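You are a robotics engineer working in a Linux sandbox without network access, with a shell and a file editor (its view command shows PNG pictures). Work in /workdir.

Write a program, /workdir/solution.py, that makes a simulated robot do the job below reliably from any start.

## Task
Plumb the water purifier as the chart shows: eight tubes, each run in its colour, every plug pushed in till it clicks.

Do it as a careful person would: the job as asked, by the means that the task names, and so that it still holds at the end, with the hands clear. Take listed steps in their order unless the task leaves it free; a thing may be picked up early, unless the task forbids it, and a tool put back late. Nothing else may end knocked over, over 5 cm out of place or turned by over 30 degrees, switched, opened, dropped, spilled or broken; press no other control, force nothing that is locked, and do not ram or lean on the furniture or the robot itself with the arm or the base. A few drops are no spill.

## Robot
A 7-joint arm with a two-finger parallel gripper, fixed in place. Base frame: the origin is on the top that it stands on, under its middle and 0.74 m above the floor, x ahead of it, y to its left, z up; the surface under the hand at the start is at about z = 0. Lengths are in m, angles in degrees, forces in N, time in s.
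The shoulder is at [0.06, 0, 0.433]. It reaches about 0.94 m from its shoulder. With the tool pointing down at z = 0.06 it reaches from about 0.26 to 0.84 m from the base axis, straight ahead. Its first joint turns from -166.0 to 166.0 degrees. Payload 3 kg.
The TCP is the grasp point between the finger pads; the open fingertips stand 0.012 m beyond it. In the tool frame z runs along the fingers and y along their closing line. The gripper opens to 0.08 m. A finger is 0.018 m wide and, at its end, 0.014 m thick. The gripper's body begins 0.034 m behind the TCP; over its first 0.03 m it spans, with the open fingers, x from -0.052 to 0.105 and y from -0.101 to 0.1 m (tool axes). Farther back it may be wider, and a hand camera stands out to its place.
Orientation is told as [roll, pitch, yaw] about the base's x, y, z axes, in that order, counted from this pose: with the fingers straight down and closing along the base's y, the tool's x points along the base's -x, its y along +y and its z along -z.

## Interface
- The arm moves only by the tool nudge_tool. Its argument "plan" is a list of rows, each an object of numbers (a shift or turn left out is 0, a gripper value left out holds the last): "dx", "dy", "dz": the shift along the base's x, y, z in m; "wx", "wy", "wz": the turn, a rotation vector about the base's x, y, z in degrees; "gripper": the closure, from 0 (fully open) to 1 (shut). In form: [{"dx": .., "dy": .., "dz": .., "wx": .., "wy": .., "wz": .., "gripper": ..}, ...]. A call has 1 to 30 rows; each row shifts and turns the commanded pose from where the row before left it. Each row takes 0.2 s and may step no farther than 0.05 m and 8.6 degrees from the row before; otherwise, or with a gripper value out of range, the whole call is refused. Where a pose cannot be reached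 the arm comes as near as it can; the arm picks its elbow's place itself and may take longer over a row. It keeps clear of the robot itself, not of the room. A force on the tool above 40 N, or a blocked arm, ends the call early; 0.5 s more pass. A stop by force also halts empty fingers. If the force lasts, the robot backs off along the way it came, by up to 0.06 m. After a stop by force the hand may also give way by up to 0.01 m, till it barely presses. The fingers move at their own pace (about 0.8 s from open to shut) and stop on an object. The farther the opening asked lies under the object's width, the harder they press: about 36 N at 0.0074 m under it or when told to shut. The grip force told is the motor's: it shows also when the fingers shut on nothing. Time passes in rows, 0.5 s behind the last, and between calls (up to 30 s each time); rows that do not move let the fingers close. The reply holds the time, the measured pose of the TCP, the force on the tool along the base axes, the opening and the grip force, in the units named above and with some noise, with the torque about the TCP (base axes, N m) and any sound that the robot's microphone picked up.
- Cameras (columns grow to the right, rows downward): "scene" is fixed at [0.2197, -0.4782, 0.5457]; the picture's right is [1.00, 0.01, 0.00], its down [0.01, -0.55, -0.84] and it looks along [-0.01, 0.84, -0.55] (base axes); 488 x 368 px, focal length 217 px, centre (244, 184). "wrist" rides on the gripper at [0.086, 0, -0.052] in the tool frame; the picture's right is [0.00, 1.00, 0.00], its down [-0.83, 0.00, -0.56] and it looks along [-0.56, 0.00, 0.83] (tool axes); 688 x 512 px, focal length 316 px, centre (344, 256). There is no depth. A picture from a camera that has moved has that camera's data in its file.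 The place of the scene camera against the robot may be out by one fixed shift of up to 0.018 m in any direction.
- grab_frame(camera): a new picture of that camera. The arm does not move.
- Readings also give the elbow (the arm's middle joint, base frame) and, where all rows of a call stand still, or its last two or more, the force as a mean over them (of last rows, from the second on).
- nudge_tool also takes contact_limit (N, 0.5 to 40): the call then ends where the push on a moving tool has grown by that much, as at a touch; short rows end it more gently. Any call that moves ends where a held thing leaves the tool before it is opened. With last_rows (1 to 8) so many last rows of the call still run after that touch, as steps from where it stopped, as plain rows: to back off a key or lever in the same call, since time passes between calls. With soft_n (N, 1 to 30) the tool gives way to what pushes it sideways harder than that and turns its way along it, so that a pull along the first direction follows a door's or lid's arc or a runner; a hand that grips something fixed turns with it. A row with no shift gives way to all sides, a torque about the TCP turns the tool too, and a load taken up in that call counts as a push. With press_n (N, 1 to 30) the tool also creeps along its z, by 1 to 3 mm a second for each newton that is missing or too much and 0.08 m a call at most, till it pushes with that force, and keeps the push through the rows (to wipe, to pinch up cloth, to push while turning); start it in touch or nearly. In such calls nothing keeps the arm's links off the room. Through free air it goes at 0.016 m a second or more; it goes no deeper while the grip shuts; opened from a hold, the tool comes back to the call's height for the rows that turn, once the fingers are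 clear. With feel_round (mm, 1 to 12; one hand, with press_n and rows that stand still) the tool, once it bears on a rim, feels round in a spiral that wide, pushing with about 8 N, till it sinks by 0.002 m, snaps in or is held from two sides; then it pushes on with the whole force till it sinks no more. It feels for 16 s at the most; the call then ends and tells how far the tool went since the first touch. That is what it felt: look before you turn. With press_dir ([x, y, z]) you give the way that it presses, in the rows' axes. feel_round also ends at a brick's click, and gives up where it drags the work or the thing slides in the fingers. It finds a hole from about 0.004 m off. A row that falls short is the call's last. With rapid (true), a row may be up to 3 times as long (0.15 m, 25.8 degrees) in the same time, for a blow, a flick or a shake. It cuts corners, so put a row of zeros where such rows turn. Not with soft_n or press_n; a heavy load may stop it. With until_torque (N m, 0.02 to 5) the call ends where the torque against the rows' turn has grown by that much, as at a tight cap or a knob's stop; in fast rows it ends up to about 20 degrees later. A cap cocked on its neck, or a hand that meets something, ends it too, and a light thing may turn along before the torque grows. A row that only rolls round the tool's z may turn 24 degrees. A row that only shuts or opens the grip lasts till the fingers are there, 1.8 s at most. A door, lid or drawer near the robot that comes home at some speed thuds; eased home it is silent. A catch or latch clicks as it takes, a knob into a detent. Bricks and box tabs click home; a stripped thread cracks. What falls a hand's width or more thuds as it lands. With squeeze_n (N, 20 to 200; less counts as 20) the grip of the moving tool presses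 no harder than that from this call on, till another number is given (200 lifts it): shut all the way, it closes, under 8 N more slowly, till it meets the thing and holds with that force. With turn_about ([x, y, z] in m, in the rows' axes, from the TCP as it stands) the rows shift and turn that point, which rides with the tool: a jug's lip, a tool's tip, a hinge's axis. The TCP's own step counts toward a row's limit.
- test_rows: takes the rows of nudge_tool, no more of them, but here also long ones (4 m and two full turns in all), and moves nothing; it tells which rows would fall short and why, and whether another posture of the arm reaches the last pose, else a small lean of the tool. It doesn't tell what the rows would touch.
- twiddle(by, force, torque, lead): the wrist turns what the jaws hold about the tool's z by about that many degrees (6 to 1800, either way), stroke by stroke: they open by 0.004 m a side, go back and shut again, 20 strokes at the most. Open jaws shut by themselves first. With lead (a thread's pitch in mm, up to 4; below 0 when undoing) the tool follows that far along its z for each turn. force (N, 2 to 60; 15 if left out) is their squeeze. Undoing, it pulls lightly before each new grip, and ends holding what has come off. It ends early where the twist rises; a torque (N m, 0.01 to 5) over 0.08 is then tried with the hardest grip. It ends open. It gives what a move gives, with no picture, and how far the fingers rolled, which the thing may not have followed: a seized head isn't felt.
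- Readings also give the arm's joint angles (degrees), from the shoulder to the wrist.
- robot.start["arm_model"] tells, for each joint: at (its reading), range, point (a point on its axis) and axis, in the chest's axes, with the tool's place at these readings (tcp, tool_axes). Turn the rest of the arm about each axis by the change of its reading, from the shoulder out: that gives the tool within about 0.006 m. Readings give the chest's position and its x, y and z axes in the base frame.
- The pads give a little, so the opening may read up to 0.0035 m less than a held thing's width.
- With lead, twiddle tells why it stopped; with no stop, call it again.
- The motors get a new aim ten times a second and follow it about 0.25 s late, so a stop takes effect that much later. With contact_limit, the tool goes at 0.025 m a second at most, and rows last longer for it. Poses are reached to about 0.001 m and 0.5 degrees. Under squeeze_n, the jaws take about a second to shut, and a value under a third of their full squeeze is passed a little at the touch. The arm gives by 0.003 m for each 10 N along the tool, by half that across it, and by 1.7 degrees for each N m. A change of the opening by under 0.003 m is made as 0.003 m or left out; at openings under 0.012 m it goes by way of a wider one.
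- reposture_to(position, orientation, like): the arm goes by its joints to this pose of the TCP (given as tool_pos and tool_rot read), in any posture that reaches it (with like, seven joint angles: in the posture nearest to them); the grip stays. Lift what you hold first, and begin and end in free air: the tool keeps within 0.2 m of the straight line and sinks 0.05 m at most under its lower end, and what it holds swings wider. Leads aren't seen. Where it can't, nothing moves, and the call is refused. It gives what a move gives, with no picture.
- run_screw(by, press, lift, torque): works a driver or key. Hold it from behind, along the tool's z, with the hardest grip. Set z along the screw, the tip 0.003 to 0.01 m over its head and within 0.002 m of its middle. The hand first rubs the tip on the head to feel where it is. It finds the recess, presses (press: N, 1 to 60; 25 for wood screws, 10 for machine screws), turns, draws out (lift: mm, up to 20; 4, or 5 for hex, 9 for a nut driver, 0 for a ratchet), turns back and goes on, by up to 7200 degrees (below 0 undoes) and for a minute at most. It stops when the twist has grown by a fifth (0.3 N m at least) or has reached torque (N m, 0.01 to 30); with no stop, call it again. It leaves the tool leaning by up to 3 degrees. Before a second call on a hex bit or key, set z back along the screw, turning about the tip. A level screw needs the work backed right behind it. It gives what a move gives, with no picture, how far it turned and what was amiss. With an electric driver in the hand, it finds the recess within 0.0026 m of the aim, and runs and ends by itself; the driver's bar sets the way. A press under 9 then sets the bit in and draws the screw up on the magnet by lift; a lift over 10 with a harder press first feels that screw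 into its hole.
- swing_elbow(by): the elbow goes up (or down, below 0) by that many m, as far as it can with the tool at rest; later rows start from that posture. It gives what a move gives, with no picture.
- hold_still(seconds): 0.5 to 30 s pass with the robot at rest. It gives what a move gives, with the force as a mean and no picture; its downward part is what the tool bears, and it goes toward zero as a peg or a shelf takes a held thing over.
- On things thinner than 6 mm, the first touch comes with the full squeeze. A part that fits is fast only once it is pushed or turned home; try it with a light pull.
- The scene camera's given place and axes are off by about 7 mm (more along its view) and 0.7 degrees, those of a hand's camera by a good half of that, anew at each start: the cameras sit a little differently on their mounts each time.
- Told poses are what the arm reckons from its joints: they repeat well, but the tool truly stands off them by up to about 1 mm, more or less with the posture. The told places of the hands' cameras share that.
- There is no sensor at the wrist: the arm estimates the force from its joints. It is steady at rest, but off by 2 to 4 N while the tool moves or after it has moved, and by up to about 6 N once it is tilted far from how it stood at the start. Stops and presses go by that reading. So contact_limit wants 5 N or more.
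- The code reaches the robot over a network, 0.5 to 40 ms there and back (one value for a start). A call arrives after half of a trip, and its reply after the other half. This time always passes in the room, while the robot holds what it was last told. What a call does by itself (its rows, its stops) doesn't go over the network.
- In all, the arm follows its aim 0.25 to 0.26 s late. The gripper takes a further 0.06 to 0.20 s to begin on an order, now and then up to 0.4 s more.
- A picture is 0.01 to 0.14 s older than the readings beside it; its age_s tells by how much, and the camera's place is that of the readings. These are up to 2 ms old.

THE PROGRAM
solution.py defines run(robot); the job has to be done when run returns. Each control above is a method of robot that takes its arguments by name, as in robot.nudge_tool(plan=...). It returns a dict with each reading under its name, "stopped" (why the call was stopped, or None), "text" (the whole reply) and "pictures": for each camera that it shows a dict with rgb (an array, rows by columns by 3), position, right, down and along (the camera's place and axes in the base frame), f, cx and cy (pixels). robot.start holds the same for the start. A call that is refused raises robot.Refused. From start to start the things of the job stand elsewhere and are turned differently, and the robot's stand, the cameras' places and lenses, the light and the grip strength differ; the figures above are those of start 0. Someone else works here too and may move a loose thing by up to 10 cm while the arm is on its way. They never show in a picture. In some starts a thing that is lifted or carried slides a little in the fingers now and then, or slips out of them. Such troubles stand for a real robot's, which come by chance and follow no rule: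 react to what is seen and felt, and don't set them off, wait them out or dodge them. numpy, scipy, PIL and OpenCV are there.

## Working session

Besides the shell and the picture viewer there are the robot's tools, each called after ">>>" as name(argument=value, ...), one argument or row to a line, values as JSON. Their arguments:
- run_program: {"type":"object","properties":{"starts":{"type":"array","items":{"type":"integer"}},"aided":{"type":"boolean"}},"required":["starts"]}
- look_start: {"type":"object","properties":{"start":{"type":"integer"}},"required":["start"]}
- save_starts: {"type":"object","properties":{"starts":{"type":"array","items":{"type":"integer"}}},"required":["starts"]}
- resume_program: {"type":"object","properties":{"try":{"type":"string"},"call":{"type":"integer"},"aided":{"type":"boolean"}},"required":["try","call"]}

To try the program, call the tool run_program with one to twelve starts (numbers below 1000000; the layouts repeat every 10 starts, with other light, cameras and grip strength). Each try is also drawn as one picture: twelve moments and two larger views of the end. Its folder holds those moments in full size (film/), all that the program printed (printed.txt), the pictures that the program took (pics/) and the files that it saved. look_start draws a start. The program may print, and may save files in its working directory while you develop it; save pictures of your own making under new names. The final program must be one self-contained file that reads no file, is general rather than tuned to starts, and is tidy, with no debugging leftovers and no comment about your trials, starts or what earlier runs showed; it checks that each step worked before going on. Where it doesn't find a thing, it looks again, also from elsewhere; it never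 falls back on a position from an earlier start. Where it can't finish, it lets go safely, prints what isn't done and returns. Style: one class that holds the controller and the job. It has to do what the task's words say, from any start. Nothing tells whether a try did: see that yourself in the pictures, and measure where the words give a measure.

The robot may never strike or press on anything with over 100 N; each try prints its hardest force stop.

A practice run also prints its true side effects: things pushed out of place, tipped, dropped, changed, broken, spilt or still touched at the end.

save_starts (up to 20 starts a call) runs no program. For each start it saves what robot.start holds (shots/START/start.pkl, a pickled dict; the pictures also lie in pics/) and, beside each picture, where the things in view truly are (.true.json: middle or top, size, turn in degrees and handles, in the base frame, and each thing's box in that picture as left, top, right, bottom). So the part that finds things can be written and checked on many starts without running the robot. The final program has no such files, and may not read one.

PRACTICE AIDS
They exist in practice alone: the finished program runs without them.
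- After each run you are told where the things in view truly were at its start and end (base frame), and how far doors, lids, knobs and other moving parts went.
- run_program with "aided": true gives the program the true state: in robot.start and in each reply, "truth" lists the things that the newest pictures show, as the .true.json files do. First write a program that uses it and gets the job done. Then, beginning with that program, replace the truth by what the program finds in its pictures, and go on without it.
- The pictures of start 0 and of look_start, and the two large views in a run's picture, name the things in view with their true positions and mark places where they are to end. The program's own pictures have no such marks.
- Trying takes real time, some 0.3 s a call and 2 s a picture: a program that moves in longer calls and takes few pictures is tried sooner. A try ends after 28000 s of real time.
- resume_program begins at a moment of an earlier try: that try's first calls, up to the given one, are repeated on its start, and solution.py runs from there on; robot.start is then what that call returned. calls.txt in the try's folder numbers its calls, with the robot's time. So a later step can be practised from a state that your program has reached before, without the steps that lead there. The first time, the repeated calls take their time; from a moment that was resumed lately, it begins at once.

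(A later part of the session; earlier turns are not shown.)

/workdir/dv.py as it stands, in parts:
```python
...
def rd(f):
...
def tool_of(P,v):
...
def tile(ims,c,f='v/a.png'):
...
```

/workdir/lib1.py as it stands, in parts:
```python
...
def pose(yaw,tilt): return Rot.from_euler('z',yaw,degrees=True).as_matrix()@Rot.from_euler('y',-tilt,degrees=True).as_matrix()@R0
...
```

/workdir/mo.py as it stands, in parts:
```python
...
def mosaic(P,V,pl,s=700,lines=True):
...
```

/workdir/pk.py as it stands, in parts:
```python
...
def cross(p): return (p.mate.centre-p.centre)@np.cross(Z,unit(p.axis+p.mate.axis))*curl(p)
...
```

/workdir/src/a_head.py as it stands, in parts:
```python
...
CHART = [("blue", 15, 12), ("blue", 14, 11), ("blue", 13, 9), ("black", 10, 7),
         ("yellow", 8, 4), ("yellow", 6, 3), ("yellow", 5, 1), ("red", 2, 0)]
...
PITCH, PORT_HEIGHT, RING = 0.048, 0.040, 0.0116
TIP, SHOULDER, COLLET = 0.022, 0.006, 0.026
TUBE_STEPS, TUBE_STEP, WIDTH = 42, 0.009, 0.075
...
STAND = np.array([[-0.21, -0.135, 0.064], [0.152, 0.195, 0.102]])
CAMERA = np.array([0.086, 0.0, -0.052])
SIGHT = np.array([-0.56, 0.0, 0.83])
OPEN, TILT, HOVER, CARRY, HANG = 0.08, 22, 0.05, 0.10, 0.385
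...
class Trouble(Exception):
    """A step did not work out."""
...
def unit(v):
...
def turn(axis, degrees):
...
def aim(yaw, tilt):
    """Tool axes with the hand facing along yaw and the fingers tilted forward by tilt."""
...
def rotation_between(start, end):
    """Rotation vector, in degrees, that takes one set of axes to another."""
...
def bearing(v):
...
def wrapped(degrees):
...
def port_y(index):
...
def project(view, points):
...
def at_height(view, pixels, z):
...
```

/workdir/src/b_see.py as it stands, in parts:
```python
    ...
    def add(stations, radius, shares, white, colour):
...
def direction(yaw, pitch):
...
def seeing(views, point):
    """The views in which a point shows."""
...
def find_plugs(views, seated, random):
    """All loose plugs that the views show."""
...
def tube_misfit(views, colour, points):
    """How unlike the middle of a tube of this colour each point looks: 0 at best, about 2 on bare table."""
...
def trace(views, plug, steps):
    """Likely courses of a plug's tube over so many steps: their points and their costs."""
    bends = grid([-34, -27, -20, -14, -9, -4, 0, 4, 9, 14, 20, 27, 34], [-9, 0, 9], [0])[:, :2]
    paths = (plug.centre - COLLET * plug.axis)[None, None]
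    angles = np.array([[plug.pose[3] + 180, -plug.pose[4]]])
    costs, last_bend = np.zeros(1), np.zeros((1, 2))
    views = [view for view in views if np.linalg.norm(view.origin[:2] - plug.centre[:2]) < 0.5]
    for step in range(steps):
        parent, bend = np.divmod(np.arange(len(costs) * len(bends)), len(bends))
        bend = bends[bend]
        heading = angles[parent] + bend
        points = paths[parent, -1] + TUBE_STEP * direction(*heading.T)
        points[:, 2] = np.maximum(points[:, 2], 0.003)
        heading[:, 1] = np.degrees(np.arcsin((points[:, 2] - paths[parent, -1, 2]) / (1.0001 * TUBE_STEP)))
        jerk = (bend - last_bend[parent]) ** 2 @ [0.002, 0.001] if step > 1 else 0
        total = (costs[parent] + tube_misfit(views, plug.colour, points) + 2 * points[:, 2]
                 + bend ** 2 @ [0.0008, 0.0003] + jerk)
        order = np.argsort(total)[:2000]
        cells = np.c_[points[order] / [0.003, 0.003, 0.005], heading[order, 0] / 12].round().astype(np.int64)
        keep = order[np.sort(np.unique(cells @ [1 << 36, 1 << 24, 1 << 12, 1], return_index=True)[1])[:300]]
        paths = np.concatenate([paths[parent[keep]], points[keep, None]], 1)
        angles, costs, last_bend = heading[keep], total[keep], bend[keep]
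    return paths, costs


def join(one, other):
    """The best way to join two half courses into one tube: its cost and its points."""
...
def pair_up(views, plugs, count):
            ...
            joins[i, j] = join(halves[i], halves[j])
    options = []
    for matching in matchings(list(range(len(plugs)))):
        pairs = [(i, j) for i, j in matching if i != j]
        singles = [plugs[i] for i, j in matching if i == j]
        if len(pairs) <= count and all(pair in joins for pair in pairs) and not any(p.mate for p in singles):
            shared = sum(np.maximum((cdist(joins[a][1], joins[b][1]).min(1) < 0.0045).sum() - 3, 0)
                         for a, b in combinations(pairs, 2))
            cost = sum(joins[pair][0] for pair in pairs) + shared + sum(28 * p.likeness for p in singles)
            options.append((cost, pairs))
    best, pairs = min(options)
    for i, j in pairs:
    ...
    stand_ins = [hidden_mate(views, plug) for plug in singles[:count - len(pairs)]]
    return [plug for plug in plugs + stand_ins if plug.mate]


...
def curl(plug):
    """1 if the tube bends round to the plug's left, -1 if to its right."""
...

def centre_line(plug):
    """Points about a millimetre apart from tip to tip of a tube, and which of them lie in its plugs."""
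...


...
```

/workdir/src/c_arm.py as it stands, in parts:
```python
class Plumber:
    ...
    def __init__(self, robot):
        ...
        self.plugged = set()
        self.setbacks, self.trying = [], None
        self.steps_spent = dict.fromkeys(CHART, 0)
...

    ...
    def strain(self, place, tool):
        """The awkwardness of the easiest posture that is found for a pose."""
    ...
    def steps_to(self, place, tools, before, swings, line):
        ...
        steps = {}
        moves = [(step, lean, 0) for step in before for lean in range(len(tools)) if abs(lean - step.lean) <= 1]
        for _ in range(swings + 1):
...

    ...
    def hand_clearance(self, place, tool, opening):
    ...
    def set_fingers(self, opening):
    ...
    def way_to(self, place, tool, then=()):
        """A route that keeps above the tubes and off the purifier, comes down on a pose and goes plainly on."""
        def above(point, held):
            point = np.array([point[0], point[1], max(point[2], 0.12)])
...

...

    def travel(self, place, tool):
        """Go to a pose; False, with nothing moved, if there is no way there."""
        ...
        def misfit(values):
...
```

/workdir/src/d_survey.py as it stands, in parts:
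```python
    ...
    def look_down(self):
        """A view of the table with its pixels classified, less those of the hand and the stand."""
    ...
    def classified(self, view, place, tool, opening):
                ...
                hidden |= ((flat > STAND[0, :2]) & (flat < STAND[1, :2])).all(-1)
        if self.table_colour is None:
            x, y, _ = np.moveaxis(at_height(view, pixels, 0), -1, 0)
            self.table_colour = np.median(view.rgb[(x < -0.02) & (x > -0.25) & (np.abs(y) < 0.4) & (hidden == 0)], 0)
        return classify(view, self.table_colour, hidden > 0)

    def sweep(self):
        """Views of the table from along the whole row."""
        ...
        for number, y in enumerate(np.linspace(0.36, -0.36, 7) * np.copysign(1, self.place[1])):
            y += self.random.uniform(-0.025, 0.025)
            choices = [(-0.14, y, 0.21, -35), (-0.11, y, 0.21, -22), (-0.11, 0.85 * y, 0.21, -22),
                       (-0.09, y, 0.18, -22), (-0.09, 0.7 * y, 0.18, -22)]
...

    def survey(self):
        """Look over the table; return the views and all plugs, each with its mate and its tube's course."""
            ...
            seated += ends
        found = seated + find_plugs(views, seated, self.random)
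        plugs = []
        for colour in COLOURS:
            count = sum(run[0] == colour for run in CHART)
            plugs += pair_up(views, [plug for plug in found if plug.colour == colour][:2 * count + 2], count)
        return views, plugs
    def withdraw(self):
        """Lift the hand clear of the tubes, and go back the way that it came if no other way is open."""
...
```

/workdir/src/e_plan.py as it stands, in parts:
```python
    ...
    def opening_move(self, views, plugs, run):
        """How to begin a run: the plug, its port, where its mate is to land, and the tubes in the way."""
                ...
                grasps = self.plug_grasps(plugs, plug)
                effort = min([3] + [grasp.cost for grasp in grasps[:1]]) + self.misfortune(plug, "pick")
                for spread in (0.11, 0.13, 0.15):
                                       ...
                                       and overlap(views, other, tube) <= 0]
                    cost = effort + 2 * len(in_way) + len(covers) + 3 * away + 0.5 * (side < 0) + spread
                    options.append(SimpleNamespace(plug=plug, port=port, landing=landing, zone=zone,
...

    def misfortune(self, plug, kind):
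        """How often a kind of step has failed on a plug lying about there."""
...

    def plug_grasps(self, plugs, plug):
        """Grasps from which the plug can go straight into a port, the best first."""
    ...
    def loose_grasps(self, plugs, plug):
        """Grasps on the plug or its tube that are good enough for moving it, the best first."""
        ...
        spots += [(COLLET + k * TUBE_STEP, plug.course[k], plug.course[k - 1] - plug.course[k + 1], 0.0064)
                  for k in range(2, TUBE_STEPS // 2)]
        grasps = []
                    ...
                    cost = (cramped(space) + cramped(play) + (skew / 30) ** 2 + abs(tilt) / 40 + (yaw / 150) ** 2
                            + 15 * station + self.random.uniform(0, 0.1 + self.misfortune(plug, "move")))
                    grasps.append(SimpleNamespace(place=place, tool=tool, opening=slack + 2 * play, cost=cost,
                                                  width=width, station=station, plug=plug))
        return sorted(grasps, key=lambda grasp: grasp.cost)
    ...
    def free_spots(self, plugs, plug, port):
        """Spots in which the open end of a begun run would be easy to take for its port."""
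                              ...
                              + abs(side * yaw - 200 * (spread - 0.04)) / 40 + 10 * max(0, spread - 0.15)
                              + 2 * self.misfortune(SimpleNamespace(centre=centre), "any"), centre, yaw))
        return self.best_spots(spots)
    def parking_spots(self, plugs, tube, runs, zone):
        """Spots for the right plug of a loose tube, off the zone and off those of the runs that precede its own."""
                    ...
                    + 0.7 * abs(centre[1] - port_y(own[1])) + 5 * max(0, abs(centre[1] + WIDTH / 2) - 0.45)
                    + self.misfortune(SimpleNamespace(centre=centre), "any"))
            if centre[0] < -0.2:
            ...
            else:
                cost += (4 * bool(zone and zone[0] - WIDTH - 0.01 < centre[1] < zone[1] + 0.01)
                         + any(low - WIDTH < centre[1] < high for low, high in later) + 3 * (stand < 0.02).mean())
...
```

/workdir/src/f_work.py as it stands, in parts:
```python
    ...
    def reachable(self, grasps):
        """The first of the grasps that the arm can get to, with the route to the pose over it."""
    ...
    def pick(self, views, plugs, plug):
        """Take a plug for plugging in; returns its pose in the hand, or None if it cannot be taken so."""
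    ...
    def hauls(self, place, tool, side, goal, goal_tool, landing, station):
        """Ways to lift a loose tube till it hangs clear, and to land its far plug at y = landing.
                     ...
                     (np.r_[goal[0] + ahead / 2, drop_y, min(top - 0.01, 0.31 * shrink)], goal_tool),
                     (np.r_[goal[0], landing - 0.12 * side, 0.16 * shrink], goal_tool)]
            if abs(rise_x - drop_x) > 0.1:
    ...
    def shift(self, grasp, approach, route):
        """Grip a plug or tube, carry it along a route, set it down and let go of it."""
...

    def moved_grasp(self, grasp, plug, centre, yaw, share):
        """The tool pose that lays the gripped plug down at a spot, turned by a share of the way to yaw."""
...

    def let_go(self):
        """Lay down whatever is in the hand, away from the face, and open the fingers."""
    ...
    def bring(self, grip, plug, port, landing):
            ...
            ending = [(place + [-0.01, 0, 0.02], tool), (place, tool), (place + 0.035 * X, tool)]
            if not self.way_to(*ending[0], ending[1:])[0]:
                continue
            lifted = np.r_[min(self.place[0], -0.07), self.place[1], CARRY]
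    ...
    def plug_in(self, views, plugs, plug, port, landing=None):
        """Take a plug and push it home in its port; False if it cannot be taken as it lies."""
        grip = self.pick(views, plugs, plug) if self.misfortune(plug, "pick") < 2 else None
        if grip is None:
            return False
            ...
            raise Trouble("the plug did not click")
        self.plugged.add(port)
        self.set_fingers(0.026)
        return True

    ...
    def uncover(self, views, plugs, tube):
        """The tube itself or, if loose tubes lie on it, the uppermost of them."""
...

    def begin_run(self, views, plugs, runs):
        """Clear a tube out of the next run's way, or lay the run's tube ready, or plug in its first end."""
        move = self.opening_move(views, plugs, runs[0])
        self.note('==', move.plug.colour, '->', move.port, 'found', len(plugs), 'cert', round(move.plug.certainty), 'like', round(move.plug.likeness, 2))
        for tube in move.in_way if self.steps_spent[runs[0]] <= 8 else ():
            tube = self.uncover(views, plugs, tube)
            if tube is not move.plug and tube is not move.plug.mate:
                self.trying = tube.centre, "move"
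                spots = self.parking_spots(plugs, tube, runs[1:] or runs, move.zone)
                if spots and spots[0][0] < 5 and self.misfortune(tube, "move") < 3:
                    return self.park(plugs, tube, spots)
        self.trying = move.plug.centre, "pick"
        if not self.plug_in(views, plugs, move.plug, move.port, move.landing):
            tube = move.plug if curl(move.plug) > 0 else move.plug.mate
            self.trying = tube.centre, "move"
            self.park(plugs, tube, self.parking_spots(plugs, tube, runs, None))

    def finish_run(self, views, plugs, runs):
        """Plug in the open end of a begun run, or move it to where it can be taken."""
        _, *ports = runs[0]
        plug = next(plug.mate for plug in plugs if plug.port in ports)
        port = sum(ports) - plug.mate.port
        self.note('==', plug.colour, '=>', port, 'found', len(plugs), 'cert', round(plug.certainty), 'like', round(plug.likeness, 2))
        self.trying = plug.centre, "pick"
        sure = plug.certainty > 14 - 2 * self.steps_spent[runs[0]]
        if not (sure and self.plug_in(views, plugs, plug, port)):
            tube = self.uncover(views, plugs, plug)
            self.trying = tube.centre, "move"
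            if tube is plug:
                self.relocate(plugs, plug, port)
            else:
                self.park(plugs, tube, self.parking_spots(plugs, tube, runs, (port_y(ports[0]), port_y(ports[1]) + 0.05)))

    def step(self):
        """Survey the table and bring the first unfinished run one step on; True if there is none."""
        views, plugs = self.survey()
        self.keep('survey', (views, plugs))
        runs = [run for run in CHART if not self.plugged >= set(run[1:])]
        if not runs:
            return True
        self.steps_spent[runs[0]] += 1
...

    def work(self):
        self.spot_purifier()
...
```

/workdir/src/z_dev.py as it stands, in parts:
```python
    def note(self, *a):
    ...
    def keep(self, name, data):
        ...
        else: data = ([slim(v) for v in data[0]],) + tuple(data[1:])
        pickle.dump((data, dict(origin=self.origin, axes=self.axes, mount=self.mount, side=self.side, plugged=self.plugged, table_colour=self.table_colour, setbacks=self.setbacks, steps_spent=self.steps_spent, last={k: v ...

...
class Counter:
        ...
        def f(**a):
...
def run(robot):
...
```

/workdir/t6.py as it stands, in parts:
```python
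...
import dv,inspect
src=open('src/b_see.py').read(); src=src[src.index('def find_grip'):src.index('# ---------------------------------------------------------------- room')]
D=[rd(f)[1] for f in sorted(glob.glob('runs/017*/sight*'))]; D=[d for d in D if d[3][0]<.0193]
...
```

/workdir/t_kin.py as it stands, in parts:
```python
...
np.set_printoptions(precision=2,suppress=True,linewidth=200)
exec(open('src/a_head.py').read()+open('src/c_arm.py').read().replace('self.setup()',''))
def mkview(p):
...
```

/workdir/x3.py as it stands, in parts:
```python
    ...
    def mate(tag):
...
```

View /workdir/v/a.png

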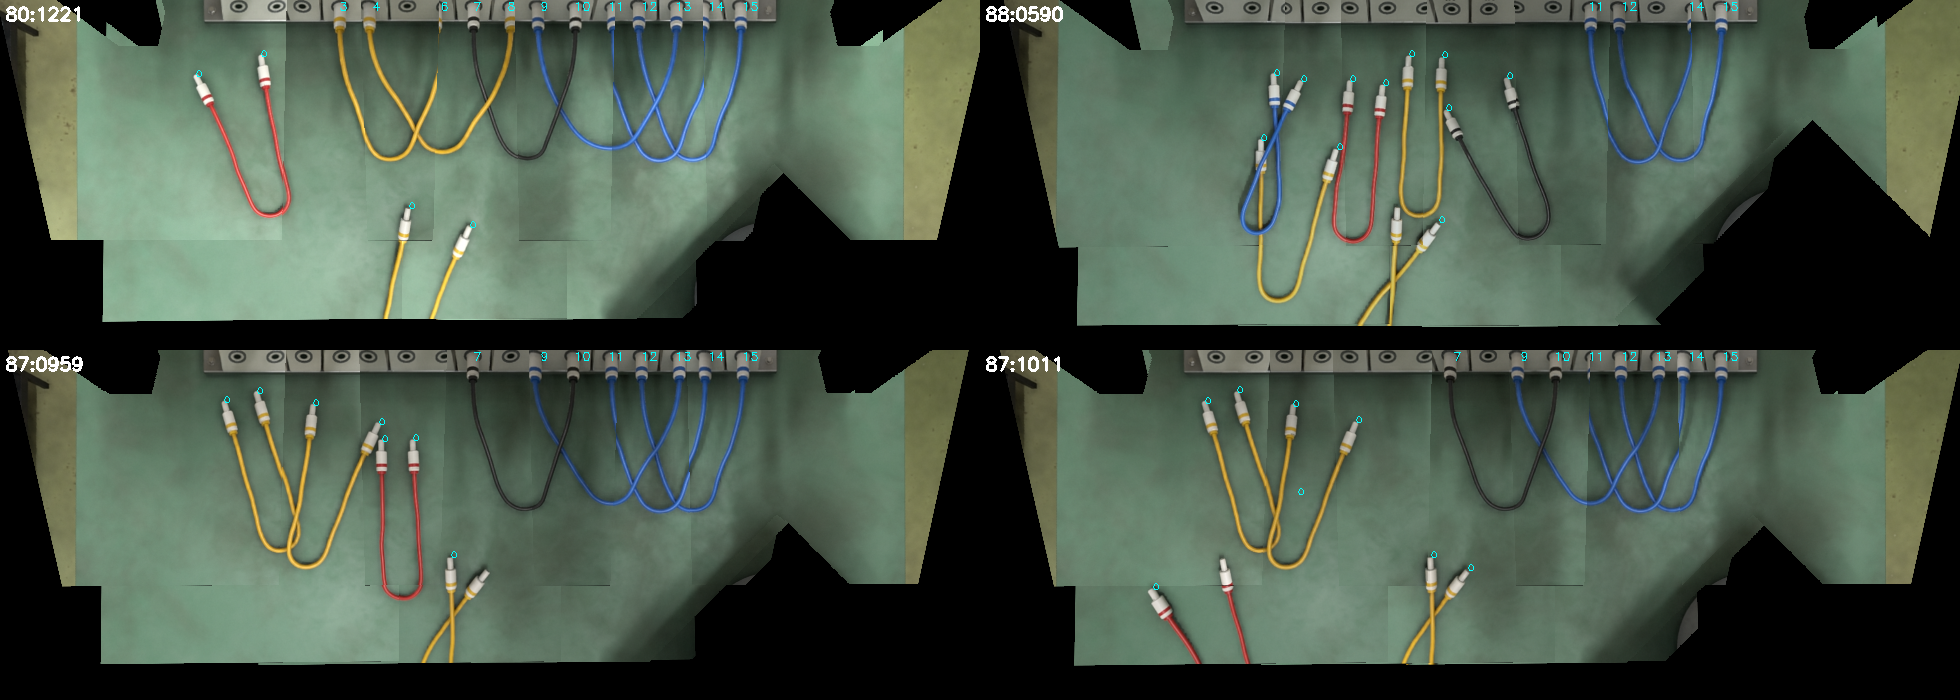

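```bash
cd /workdir && python - <<'E'
def sub(f,a,b,n=1):
    s=open('src/'+f).read(); assert s.count(a)>=1,(f,a); open('src/'+f,'w').write(s.replace(a,b,n))
def between(f,a,b,new):
    s=open('src/'+f).read(); i=s.index(a); j=s.index(b,i); open('src/'+f,'w').write(s[:i]+new+s[j:])
sub('a_head.py','''CAMERA = np''','''TABLE_BACK, TABLE_SIDE = -0.51, 0.58
CAMERA = np''')
# seeing
sub('b_see.py','[-9, 0, 9], [0])[:, :2]','[-18, -8, 0, 8, 18], [0])[:, :2]')
sub('b_see.py','order = np.argsort(total)[:2000]','order = np.argsort(total)[:3000]')
sub('b_see.py','sum(28 * p.likeness for p in singles)','sum(80 * p.likeness ** 3 for p in singles)')
sub('b_see.py','''    return [plug for plug in plugs + stand_ins if plug.mate]
''','''    paired = [plug for plug in plugs + stand_ins if plug.mate]
    for plug in paired:
        plug.misfit = tube_misfit(views, plug.colour, plug.course)
    return paired
''')
sub('b_see.py','''def centre_line(plug):''','''def crossed(plug):
    """Whether a tube's plugs lie the other way round than its bend would have them."""
    return curl(plug) * np.cross(plug.axis + plug.mate.axis, plug.mate.centre - plug.centre)[2] < 0.01


def resting_point(centre, yaw, mate_centre, mate_yaw, station):
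    """Where a point, `station` behind a plug's middle, rests with the two plugs so placed, and its yaw there."""
    axis, mate_axis = direction(yaw, 0), direction(mate_yaw, 0)
    start, end = centre - COLLET * axis, mate_centre - COLLET * mate_axis
    t = np.linspace(0, 1, 60)[:, None]
    for reach in np.arange(0.1, 0.3, 0.005):
        curve = np.vstack([centre, (1 - t) ** 2 * ((1 + 2 * t) * start - 3 * t * reach * axis)
                           + t ** 2 * ((3 - 2 * t) * end - 3 * (1 - t) * reach * mate_axis)])
        lengths = np.cumsum(np.linalg.norm(np.diff(curve, axis=0), axis=1))
        if lengths[-1] > COLLET + TUBE_STEPS * TUBE_STEP:
            break
    k = np.searchsorted(lengths, station)
    along = unit(curve[k] - curve[k + 1])
    return curve[k + 1] + (lengths[k] - station) * along, bearing(along)


def centre_line(plug):''')
# arm
sub('c_arm.py','if abs(lean - step.lean) <= 1]','if abs(lean - step.lean) <= 2]')
between('c_arm.py','        def above(point, held):','    def travel(','''        def above(point, held, room):
            points = [np.r_[point[0] - back, point[1], max(point[2], 0.12)] for back in np.arange(0, 0.1, 0.01)]
            return max(points, key=lambda point: min(room, self.hand_clearance(point, held, OPEN))), held

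        near = np.linalg.norm(place - self.place) < 0.02 and np.linalg.norm(rotation_between(self.tool, tool)) < 35
        for room in (0.025, 0.008):
            poses = [pose for end in ((self.place, self.tool), (place, tool)) for pose in [above(*end, room)]
                     if np.linalg.norm(pose[0] - end[0]) > 0.005 and not near] + [(place, tool)]
            steps = self.route(poses + list(then), plain=len(then))
            if steps:
                return [step for step in steps if step.line <= len(poses)], steps[-1]
        return None, None

''')
# survey
sub('d_survey.py','''        if self.table_colour is None:
            x, y, _ = np.moveaxis(at_height(view, pixels, 0), -1, 0)
''','''        x, y, _ = np.moveaxis(at_height(view, pixels, 0), -1, 0)
        hidden |= (x < TABLE_BACK) | (np.abs(y) > TABLE_SIDE)
        if self.table_colour is None:
''')
sub('d_survey.py','''            y += self.random.uniform(-0.025, 0.025)
''','''            for stored in [stored for stored in unseen if abs(stored - y) < 0.2]:
                choices = [(-0.28, stored, 0.21, -30), (-0.22, stored, 0.24, -42), (-0.18, stored, 0.26, -48)]
                if stored in unseen and (view := self.view_from(choices)):
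                    views.append(view)
                    unseen = [other for other in unseen if abs(other - stored) > 0.1]
            y += self.random.uniform(-0.025, 0.025)
''')
between('d_survey.py','    def sweep(self):','    def survey(self):','''    def view_from(self, choices):
        """A list with the view from the first of the choices (x, y, z, tilt) that can be reached, if any."""
        if not any(self.travel(np.array(choice[:3]), aim(0, choice[3])) for choice in choices):
            return []
        if self.last["grip_width"] < OPEN - 0.005:
            self.set_fingers(OPEN)
        return [self.look_down()]

    def sweep(self):
        """Views of the table from along the whole row."""
        self.withdraw()
        views = []
        for number, y in enumerate(np.linspace(0.36, -0.36, 7) * np.copysign(1, self.place[1])):
            y += self.random.uniform(-0.025, 0.025)
            choices = [(-0.14, y, 0.21, -35), (-0.11, y, 0.21, -22), (-0.11, 0.85 * y, 0.21, -22),
                       (-0.09, y, 0.18, -22), (-0.09, 0.7 * y, 0.18, -22)]
            views += self.view_from(choices[1 - number % 2:])
        if len(views) < 5:
            raise Trouble("the arm found no way along the row")
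        return views

    def look_back(self, views, plugs):
        """Add views of the tubes that lie toward the back or the ends of the table; True if there are any."""
        count = len(views)
        for plug in sorted(plugs, key=lambda plug: abs(plug.centre[1] - self.place[1])):
            bend = plug.centre - 0.2 * plug.axis
            x, y = max(bend[0], TABLE_BACK + 0.02), bend[1]
            if plug.port is None and (x < -0.37 or abs(y) > 0.5) and not seeing(views[count:], np.r_[x, y, 0]):
                y = 0.9 * plug.centre[1]
                views += self.view_from([(x + 0.2, y, 0.21, -30), (x + 0.26, y, 0.24, -42), (x + 0.31, y, 0.26, -48),
                                         (x + 0.31, 0.85 * y, 0.26, -48)])
        return len(views) > count

''')
sub('d_survey.py','''        found = seated + find_plugs(views, seated, self.random)
''','''        found = seated + find_plugs(views, seated, self.random)
        if self.look_back(views, found):
            found = seated + find_plugs(views, seated, self.random)
        self.trail = self.trail[-1:]
''')
# plan
sub('e_plan.py','''cost = effort + 2 * len(in_way) + len(covers) + 3 * away + 0.5 * (side < 0) + spread''','''cost = effort + 2 * len(in_way) + len(covers) + crossed(tube) + 3 * away + 0.5 * (side < 0) + spread''')
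sub('e_plan.py','''                  for k in range(2, TUBE_STEPS // 2)]''','''                  for k in range(2, TUBE_STEPS // 2) if plug.misfit[k] < 1]''')
sub('e_plan.py','''                    grasps.append(SimpleNamespace(place=place, tool=tool, opening=slack + 2 * play, cost=cost,
                                                  width=width, station=station, plug=plug))''','''                    if space > -0.004:
                        grasps.append(SimpleNamespace(place=place, tool=tool, opening=slack + 2 * play, cost=cost,
                                                      width=width, station=station, yaw=bearing(along), plug=plug))''')
sub('e_plan.py','''self.random.uniform(0, 0.1 + self.misfortune(plug, "move")))''','''self.random.uniform(0, 0.1 + self.misfortune(plug.centre, "move")))''')
sub('e_plan.py','''self.misfortune(plug, "pick")''','''self.misfortune(plug.centre, "pick")''')
between('e_plan.py','    def misfortune(','    def plug_grasps(','''    def misfortune(self, place, kind):
        """How often a kind of step has been tried about there since a plug last went home."""
        return sum(tried == kind and np.linalg.norm(centre - place) < 0.022 for centre, tried in self.attempts)

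''')
sub('e_plan.py','''2 * self.misfortune(SimpleNamespace(centre=centre), "any")''','''self.misfortune(centre, "lay")''')
sub('e_plan.py','''self.misfortune(SimpleNamespace(centre=centre), "any"))''','''0.6 * self.misfortune(centre, "lay"))''')
sub('e_plan.py','zone[0] - WIDTH - 0.01 < centre[1] < zone[1] + 0.01','zone[0] - WIDTH - 0.02 < centre[1] < zone[1] + 0.025')
sub('c_arm.py','self.setbacks, self.trying = [], None','self.attempts = []')
# work
sub('f_work.py','''(np.r_[goal[0], landing - 0.12 * side, 0.16 * shrink], goal_tool)]''','''(np.r_[goal[0], landing - side * min(0.12, side * (landing - goal[1])), 0.16 * shrink], goal_tool)]''')
between('f_work.py','    def moved_grasp(','    def let_go(','''    def laying_pose(self, grasp, share, *plugs_at):
        """The tool pose that lays a gripped tube down with its plugs so placed, turned by a share of the way."""
        point, yaw = resting_point(*plugs_at, grasp.station)
        return np.r_[point[:2], 0.02], turn(Z, share * wrapped(yaw - grasp.yaw)) @ grasp.tool

    def park(self, plugs, tube, spots):
        """Lift a loose tube clear of the others and lay it down in one of the spots."""
        grasps = self.loose_grasps(plugs, tube) + self.loose_grasps(plugs, tube.mate)
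        self.attempts += [(tube.centre, "move"), (tube.mate.centre, "move")]
        for grasp, approach, bottom in self.reachable(sorted(grasps, key=lambda grasp: grasp.cost)):
            side = curl(grasp.plug)
            for share, (cost, spot, _) in product((1, 0.5), spots):
                centre, landing = [spot, spot + WIDTH * Y][::int(side)]
                place, tool = self.laying_pose(grasp, share, centre, 0, landing, 0)
                for poses in self.hauls(grasp.place, grasp.tool, side, place, tool, landing[1], grasp.station):
                    route = self.route(poses + [(place + 0.03 * Z, tool), (place, tool)], bottom)
                    if route:
                        self.note('PARK', tube.colour, grasp.plug.pose, 'st', round(grasp.station, 3), 'g', round(grasp.cost, 1), 'to', centre[:2], 'c', round(cost, 1), 'top', round(poses[2][0][2], 2), share)
                        self.attempts.append((spot, "lay"))
                        return self.shift(grasp, approach, route)
        raise Trouble("no way was found to move the tube")

    def relocate(self, plugs, plug, port):
        """Lift the open end of a begun run clear of the other tubes and lay it where it can be taken."""
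        spots, grasps = self.free_spots(plugs, plug, port), self.loose_grasps(plugs, plug)
        self.attempts.append((plug.centre, "move"))
        for grasp, approach, bottom in self.reachable(grasps):
            slack = 0.9 * (TUBE_STEPS * TUBE_STEP + COLLET - grasp.station)
            for share, (cost, spot, yaw) in product((1, 0.5), spots):
                place, tool = self.laying_pose(grasp, share, spot, yaw, plug.mate.centre, 0)
                poses = []
                for over, held in ((np.r_[min(grasp.place[0], -0.06), grasp.place[1]], grasp.tool),
                                   ((place + 2.5 * grasp.station * (spot - place))[:2], tool)):
                    leash = np.sqrt(max(0.001, slack ** 2 - np.sum((over - plug.mate.course[0, :2]) ** 2)))
                    poses.append((np.r_[over, min(0.07 + 0.85 * grasp.station, PORT_HEIGHT + leash)], held))
                route = self.route(poses + [(place + 0.03 * Z, tool), (place, tool)], bottom)
                if route:
                    self.note('MOVE', plug.pose, 'st', round(grasp.station, 3), 'g', round(grasp.cost, 1), 'to', spot[:2], yaw, 'c', round(cost, 1), share)
                    self.attempts.append((spot, "lay"))
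                    return self.shift(grasp, approach, route)
        raise Trouble("no way was found to move the plug")

''')
sub('f_work.py','''            if not self.way_to(*ending[0], ending[1:])[0]:
''','''            if max(self.strain(*pose) for pose in ending) > 8:
''')
sub('f_work.py','''        grip = self.pick(views, plugs, plug) if self.misfortune(plug, "pick") < 2 else None
''','''        self.attempts.append((plug.centre, "pick"))
        grip = self.pick(views, plugs, plug) if self.misfortune(plug.centre, "pick") % 3 else None
''')
sub('f_work.py','''        self.plugged.add(port)
''','''        self.plugged.add(port)
        self.attempts = []
''')
between('f_work.py','    def begin_run(','    def work(self)','''    def begin_run(self, views, plugs, runs):
        """Clear a tube out of the next run's way, or lay the run's tube ready, or plug in its first end."""
        move = self.opening_move(views, plugs, runs[0])
        self.note('==', move.plug.colour, '->', move.port, 'found', len(plugs), 'cert', round(move.plug.certainty), 'like', round(move.plug.likeness, 2))
        patient = self.steps_spent[runs[0]] <= 8
        for tube in move.in_way if patient else ():
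            tube = self.uncover(views, plugs, tube)
            if tube is not move.plug and tube is not move.plug.mate:
                spots = self.parking_spots(plugs, tube, runs[1:] or runs, move.zone)
                if spots and spots[0][0] < 5 and self.misfortune(tube.centre, "move") < 3:
                    return self.park(plugs, tube, spots)
        tube = move.plug if curl(move.plug) > 0 else move.plug.mate
        untangle = patient and crossed(tube) and self.misfortune(tube.centre, "move") < 2
        if untangle or not self.plug_in(views, plugs, move.plug, move.port, move.landing):
            self.park(plugs, tube, self.parking_spots(plugs, tube, runs, None))

    def finish_run(self, views, plugs, runs):
        """Plug in the open end of a begun run, or move it to where it can be taken."""
        _, *ports = runs[0]
        plug = next(plug.mate for plug in plugs if plug.port in ports)
        port = sum(ports) - plug.mate.port
        self.note('==', plug.colour, '=>', port, 'found', len(plugs), 'cert', round(plug.certainty), 'like', round(plug.likeness, 2))
        sure = plug.certainty > max(6, 14 - 2 * self.steps_spent[runs[0]])
        if not (sure and self.plug_in(views, plugs, plug, port)):
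            tube = self.uncover(views, plugs, plug)
            if tube is plug or self.misfortune(tube.centre, "move") > 1:
                self.relocate(plugs, plug, port)
            else:
                self.park(plugs, tube, self.parking_spots(plugs, tube, runs, (port_y(ports[0]), port_y(ports[1]) + 0.05)))

    def step(self):
        """Survey the table and bring the first unfinished run one step on; True if there is none."""
        views, plugs = self.survey()
        self.keep('survey', (views, plugs))
        runs = [run for run in CHART if not self.plugged >= set(run[1:])]
        if not runs:
            return True
        self.steps_spent[runs[0]] += 1
        try:
            (self.finish_run if self.plugged & set(runs[0][1:]) else self.begin_run)(views, plugs, runs)
        except Trouble as trouble:
            self.note('TROUBLE', trouble)
            self.let_go()
        return False

''')
sub('f_work.py','setbacks=self.setbacks','attempts=self.attempts')
E
cat > t19.py <<'E'
# re-run pairing on saved surveys: t19.py RUN call...
from dv import *
import mo
ims=[]
for a in sys.argv[1:]:
    if '_' in a: run=a; continue
    fs=sorted(glob.glob(f'/workdir/runs/{run}/survey_*.pkl')); f=min(fs,key=lambda f:abs(int(f[-8:-4])-int(a)))
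    P,(V,pl)=rd(f)
    for v in V: p,R=tool_of(P,v); P.classified(v,p,R,.08)
    P.sweep=lambda:V; P.look_back=lambda *a:False; t=time.time(); V,pl=P.survey()
    print(f[-28:],round(time.time()-t,1),[(p.colour[:3],p.port,round(p.certainty),round(getattr(p,'cost',-1)),round(p.mate.likeness,1)) for p in pl if curl(p)>0 and (p.port is None or p.mate.port is None)])
    ims.append(mo.mosaic(P,V,pl))
tile(ims,2)
E
python t19.py 030_start82 1301 1199 1148 030_start86 37 030_start87 1011 030_start85 592
```

```text
/030_start82/survey_1301.pkl 3.0 [('red', None, 137, 21, np.float64(1.0)), ('yel', None, 112, 34, np.float64(1.0)), ('yel', None, 0, -1, 1)]
/030_start82/survey_1199.pkl 2.5 [('red', None, 141, 17, np.float64(1.0)), ('yel', 6, 64, 38, np.float64(0.7)), ('yel', None, 111, 30, np.float64(1.0))]
/030_start82/survey_1148.pkl 2.6 [('red', None, 136, 22, np.float64(1.0)), ('yel', 6, 112, 19, np.float64(0.9)), ('yel', None, 110, 34, np.float64(1.0))]
/030_start86/survey_0037.pkl 3.4 [('red', None, 140, 15, np.float64(1.0)), ('yel', None, 128, 13, np.float64(0.9)), ('yel', None, 139, 12, np.float64(1.0)), ('yel', None, 67, 70, np.float64(1.0)), ('bla', None, 92, 26, np.float64(0.9)), ('blu', None, 136, 15, np.float64(1.0)), ('blu', None, 142, 15, np.float64(1.0)), ('blu', None, 142, 15, np.float64(1.0))]
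/030_start87/survey_1011.pkl 3.0 [('red', None, 0, -1, np.float64(1.0)), ('yel', None, 29, 11, np.float64(1.0)), ('yel', None, 102, 47, np.float64(1.0)), ('yel', None, 29, 13, np.float64(1.0))]
/030_start85/survey_0592.pkl 3.0 [('red', None, 142, 15, np.float64(1.0)), ('yel', None, 106, 15, np.float64(0.9)), ('yel', None, 145, 11, np.float64(1.0)), ('yel', None, 56, 28, np.float64(0.9)), ('bla', None, 87, 34, np.float64(0.9)), ('blu', 13, 73, 23, np.float64(0.6))]Traceback (most recent call last):
  File "<stdin>", line 230, in <module>
  File "<stdin>", line 2, in sub
AssertionError: ('f_work.py', 'setbacks=self.setbacks')
```

View /workdir/v/a.png

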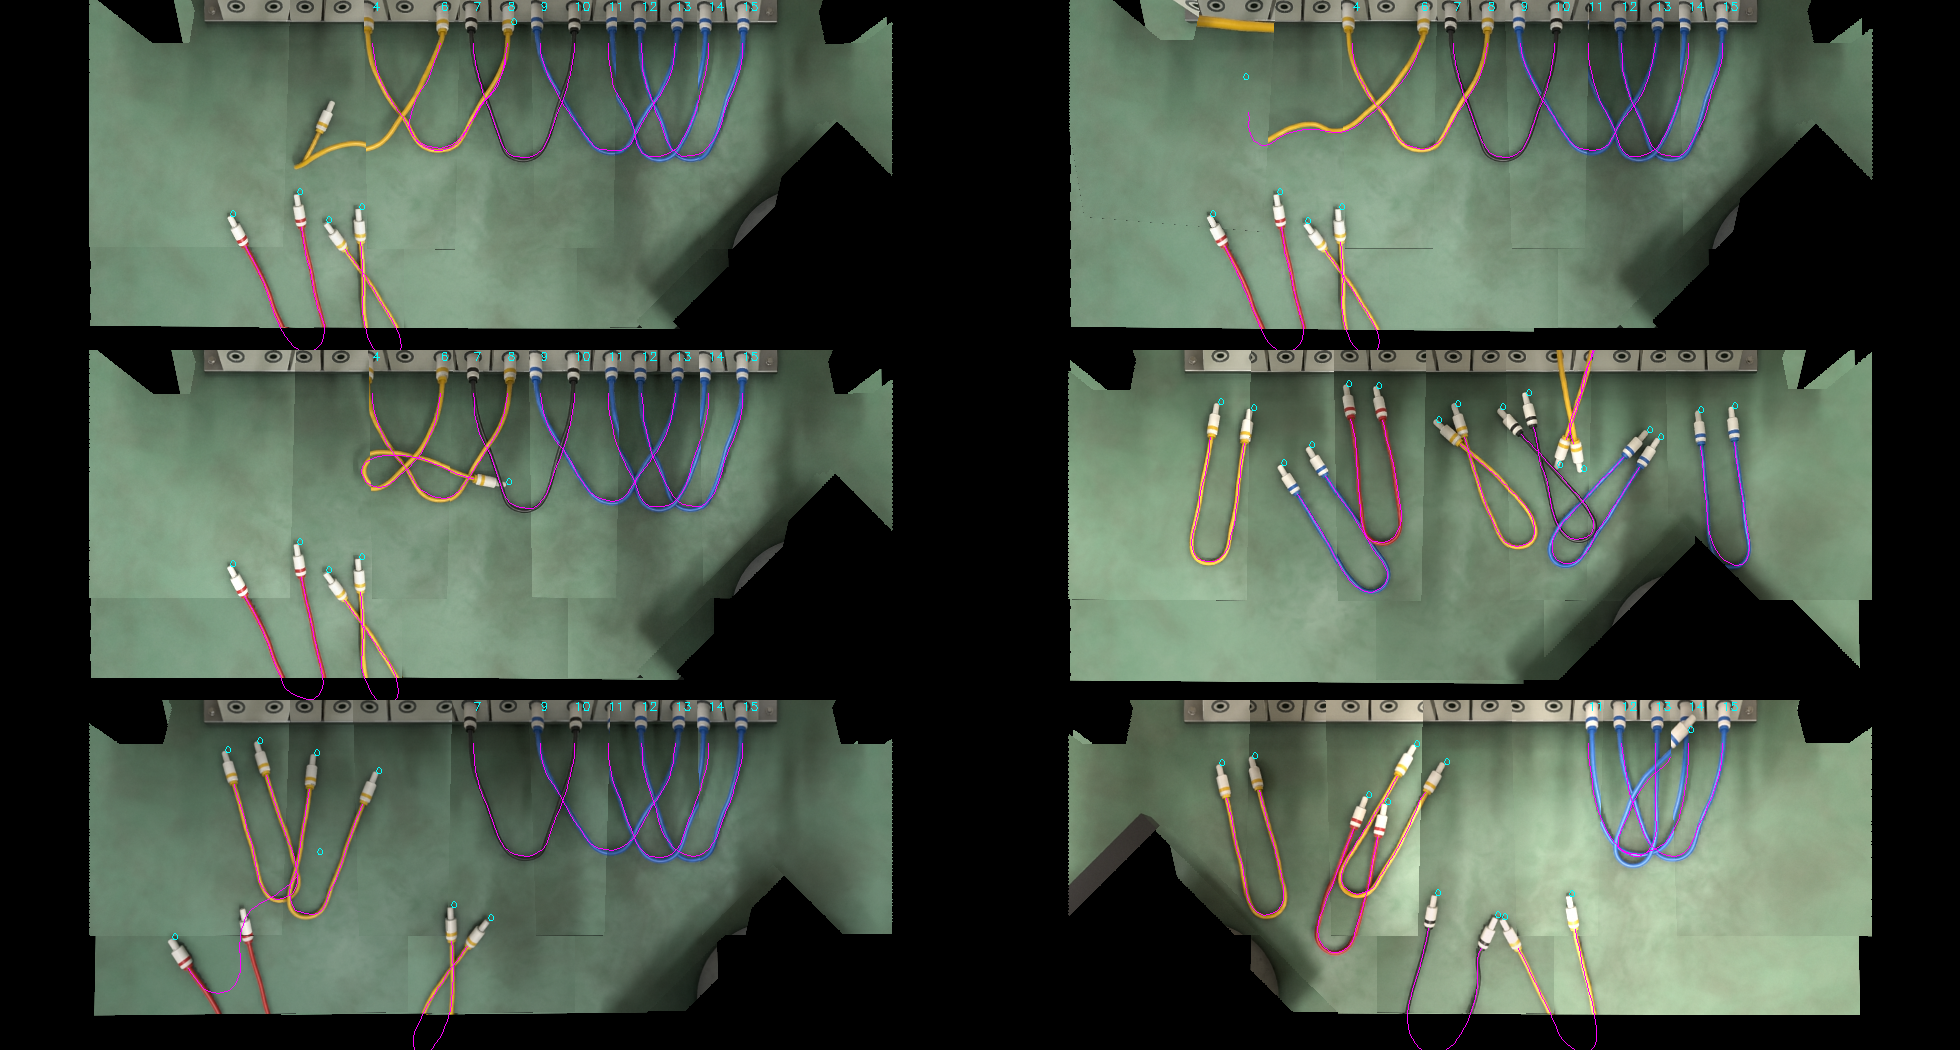

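```bash
cd /workdir && sed -i 's/setbacks=self.setbacks/attempts=self.attempts/' src/z_dev.py && cat > t20.py <<'E'
from dv import *
P,(V,pl)=rd('runs/030_start82/survey_1301.pkl')
for v in V: p,R=tool_of(P,v); P.classified(v,p,R,.08)
seat=[p for p in pl if p.port is not None]
F=find_plugs(V,seat,P.random); print([(p.colour,p.pose,round(p.likeness,2)) for p in F])
a=next(p for p in pl if p.port==6); b=min(F,key=lambda p:np.linalg.norm(p.centre-[-.145,.23,0]))
ha,hb=trace(V,a,21),trace(V,b,21); c,pts=join(ha,hb); print(c,ha[1].min(),hb[1].min()); print((pts[::3]*1000).round().T); print((ha[0][ha[1].argmin()][::3]*1000).round().T); print((hb[0][hb[1].argmin()][::3]*1000).round().T)
ims=[]
for v in sorted(V,key=lambda v:abs(v.origin[1]-.2))[:4]:
    im=v.rgb[...,::-1].copy()
    for q,col in ((ha[0][ha[1].argmin()],(255,0,255)),(hb[0][hb[1].argmin()],(255,0,0))): cv2.polylines(im,[project(v,q).astype(np.int32)],False,col,1)
    ims.append(im)
tile(ims,2)
E
python t20.py
```

```text
[('red', array([-0.298,  0.362,  0.009, 27.88 ,  0.913]), np.float64(1.0)), ('red', array([-0.269,  0.274,  0.009,  8.716,  1.731]), np.float64(0.99)), ('yellow', array([-0.29 ,  0.187,  0.008,  4.087,  2.097]), np.float64(0.98)), ('yellow', array([ -0.135,   0.234,   0.008, 335.476,   1.2  ]), np.float64(0.99)), ('yellow', array([-0.305,  0.223,  0.01 , 35.145,  6.551]), np.float64(0.96))]
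1207.4141709185014 7.128178648049589 22.377185018373417
[[ -32.  -58.  -82. -106. -128. -150. -170. -182. -194. -194. -197. -200. -201. -183. -159.]
 [  72.   80.   91.  100.  115.  131.  143.  149.  263.  264.  263.  262.  262.  256.  245.]
 [  40.   40.   44.   51.   49.   46.   58.   81.  133.  106.   79.   52.   25.    8.    7.]]
[[ -32.  -58.  -82. -106. -128. -150. -172. -181.]
 [  72.   80.   91.  100.  115.  131.  145.  168.]
 [  40.   40.   44.   51.   49.   51.   51.   40.]]
[[-159. -183. -201. -200. -197. -194. -194. -194.]
 [ 245.  256.  262.  262.  263.  264.  263.  264.]
 [   7.    8.   25.   52.   79.  106.  133.  159.]]
```

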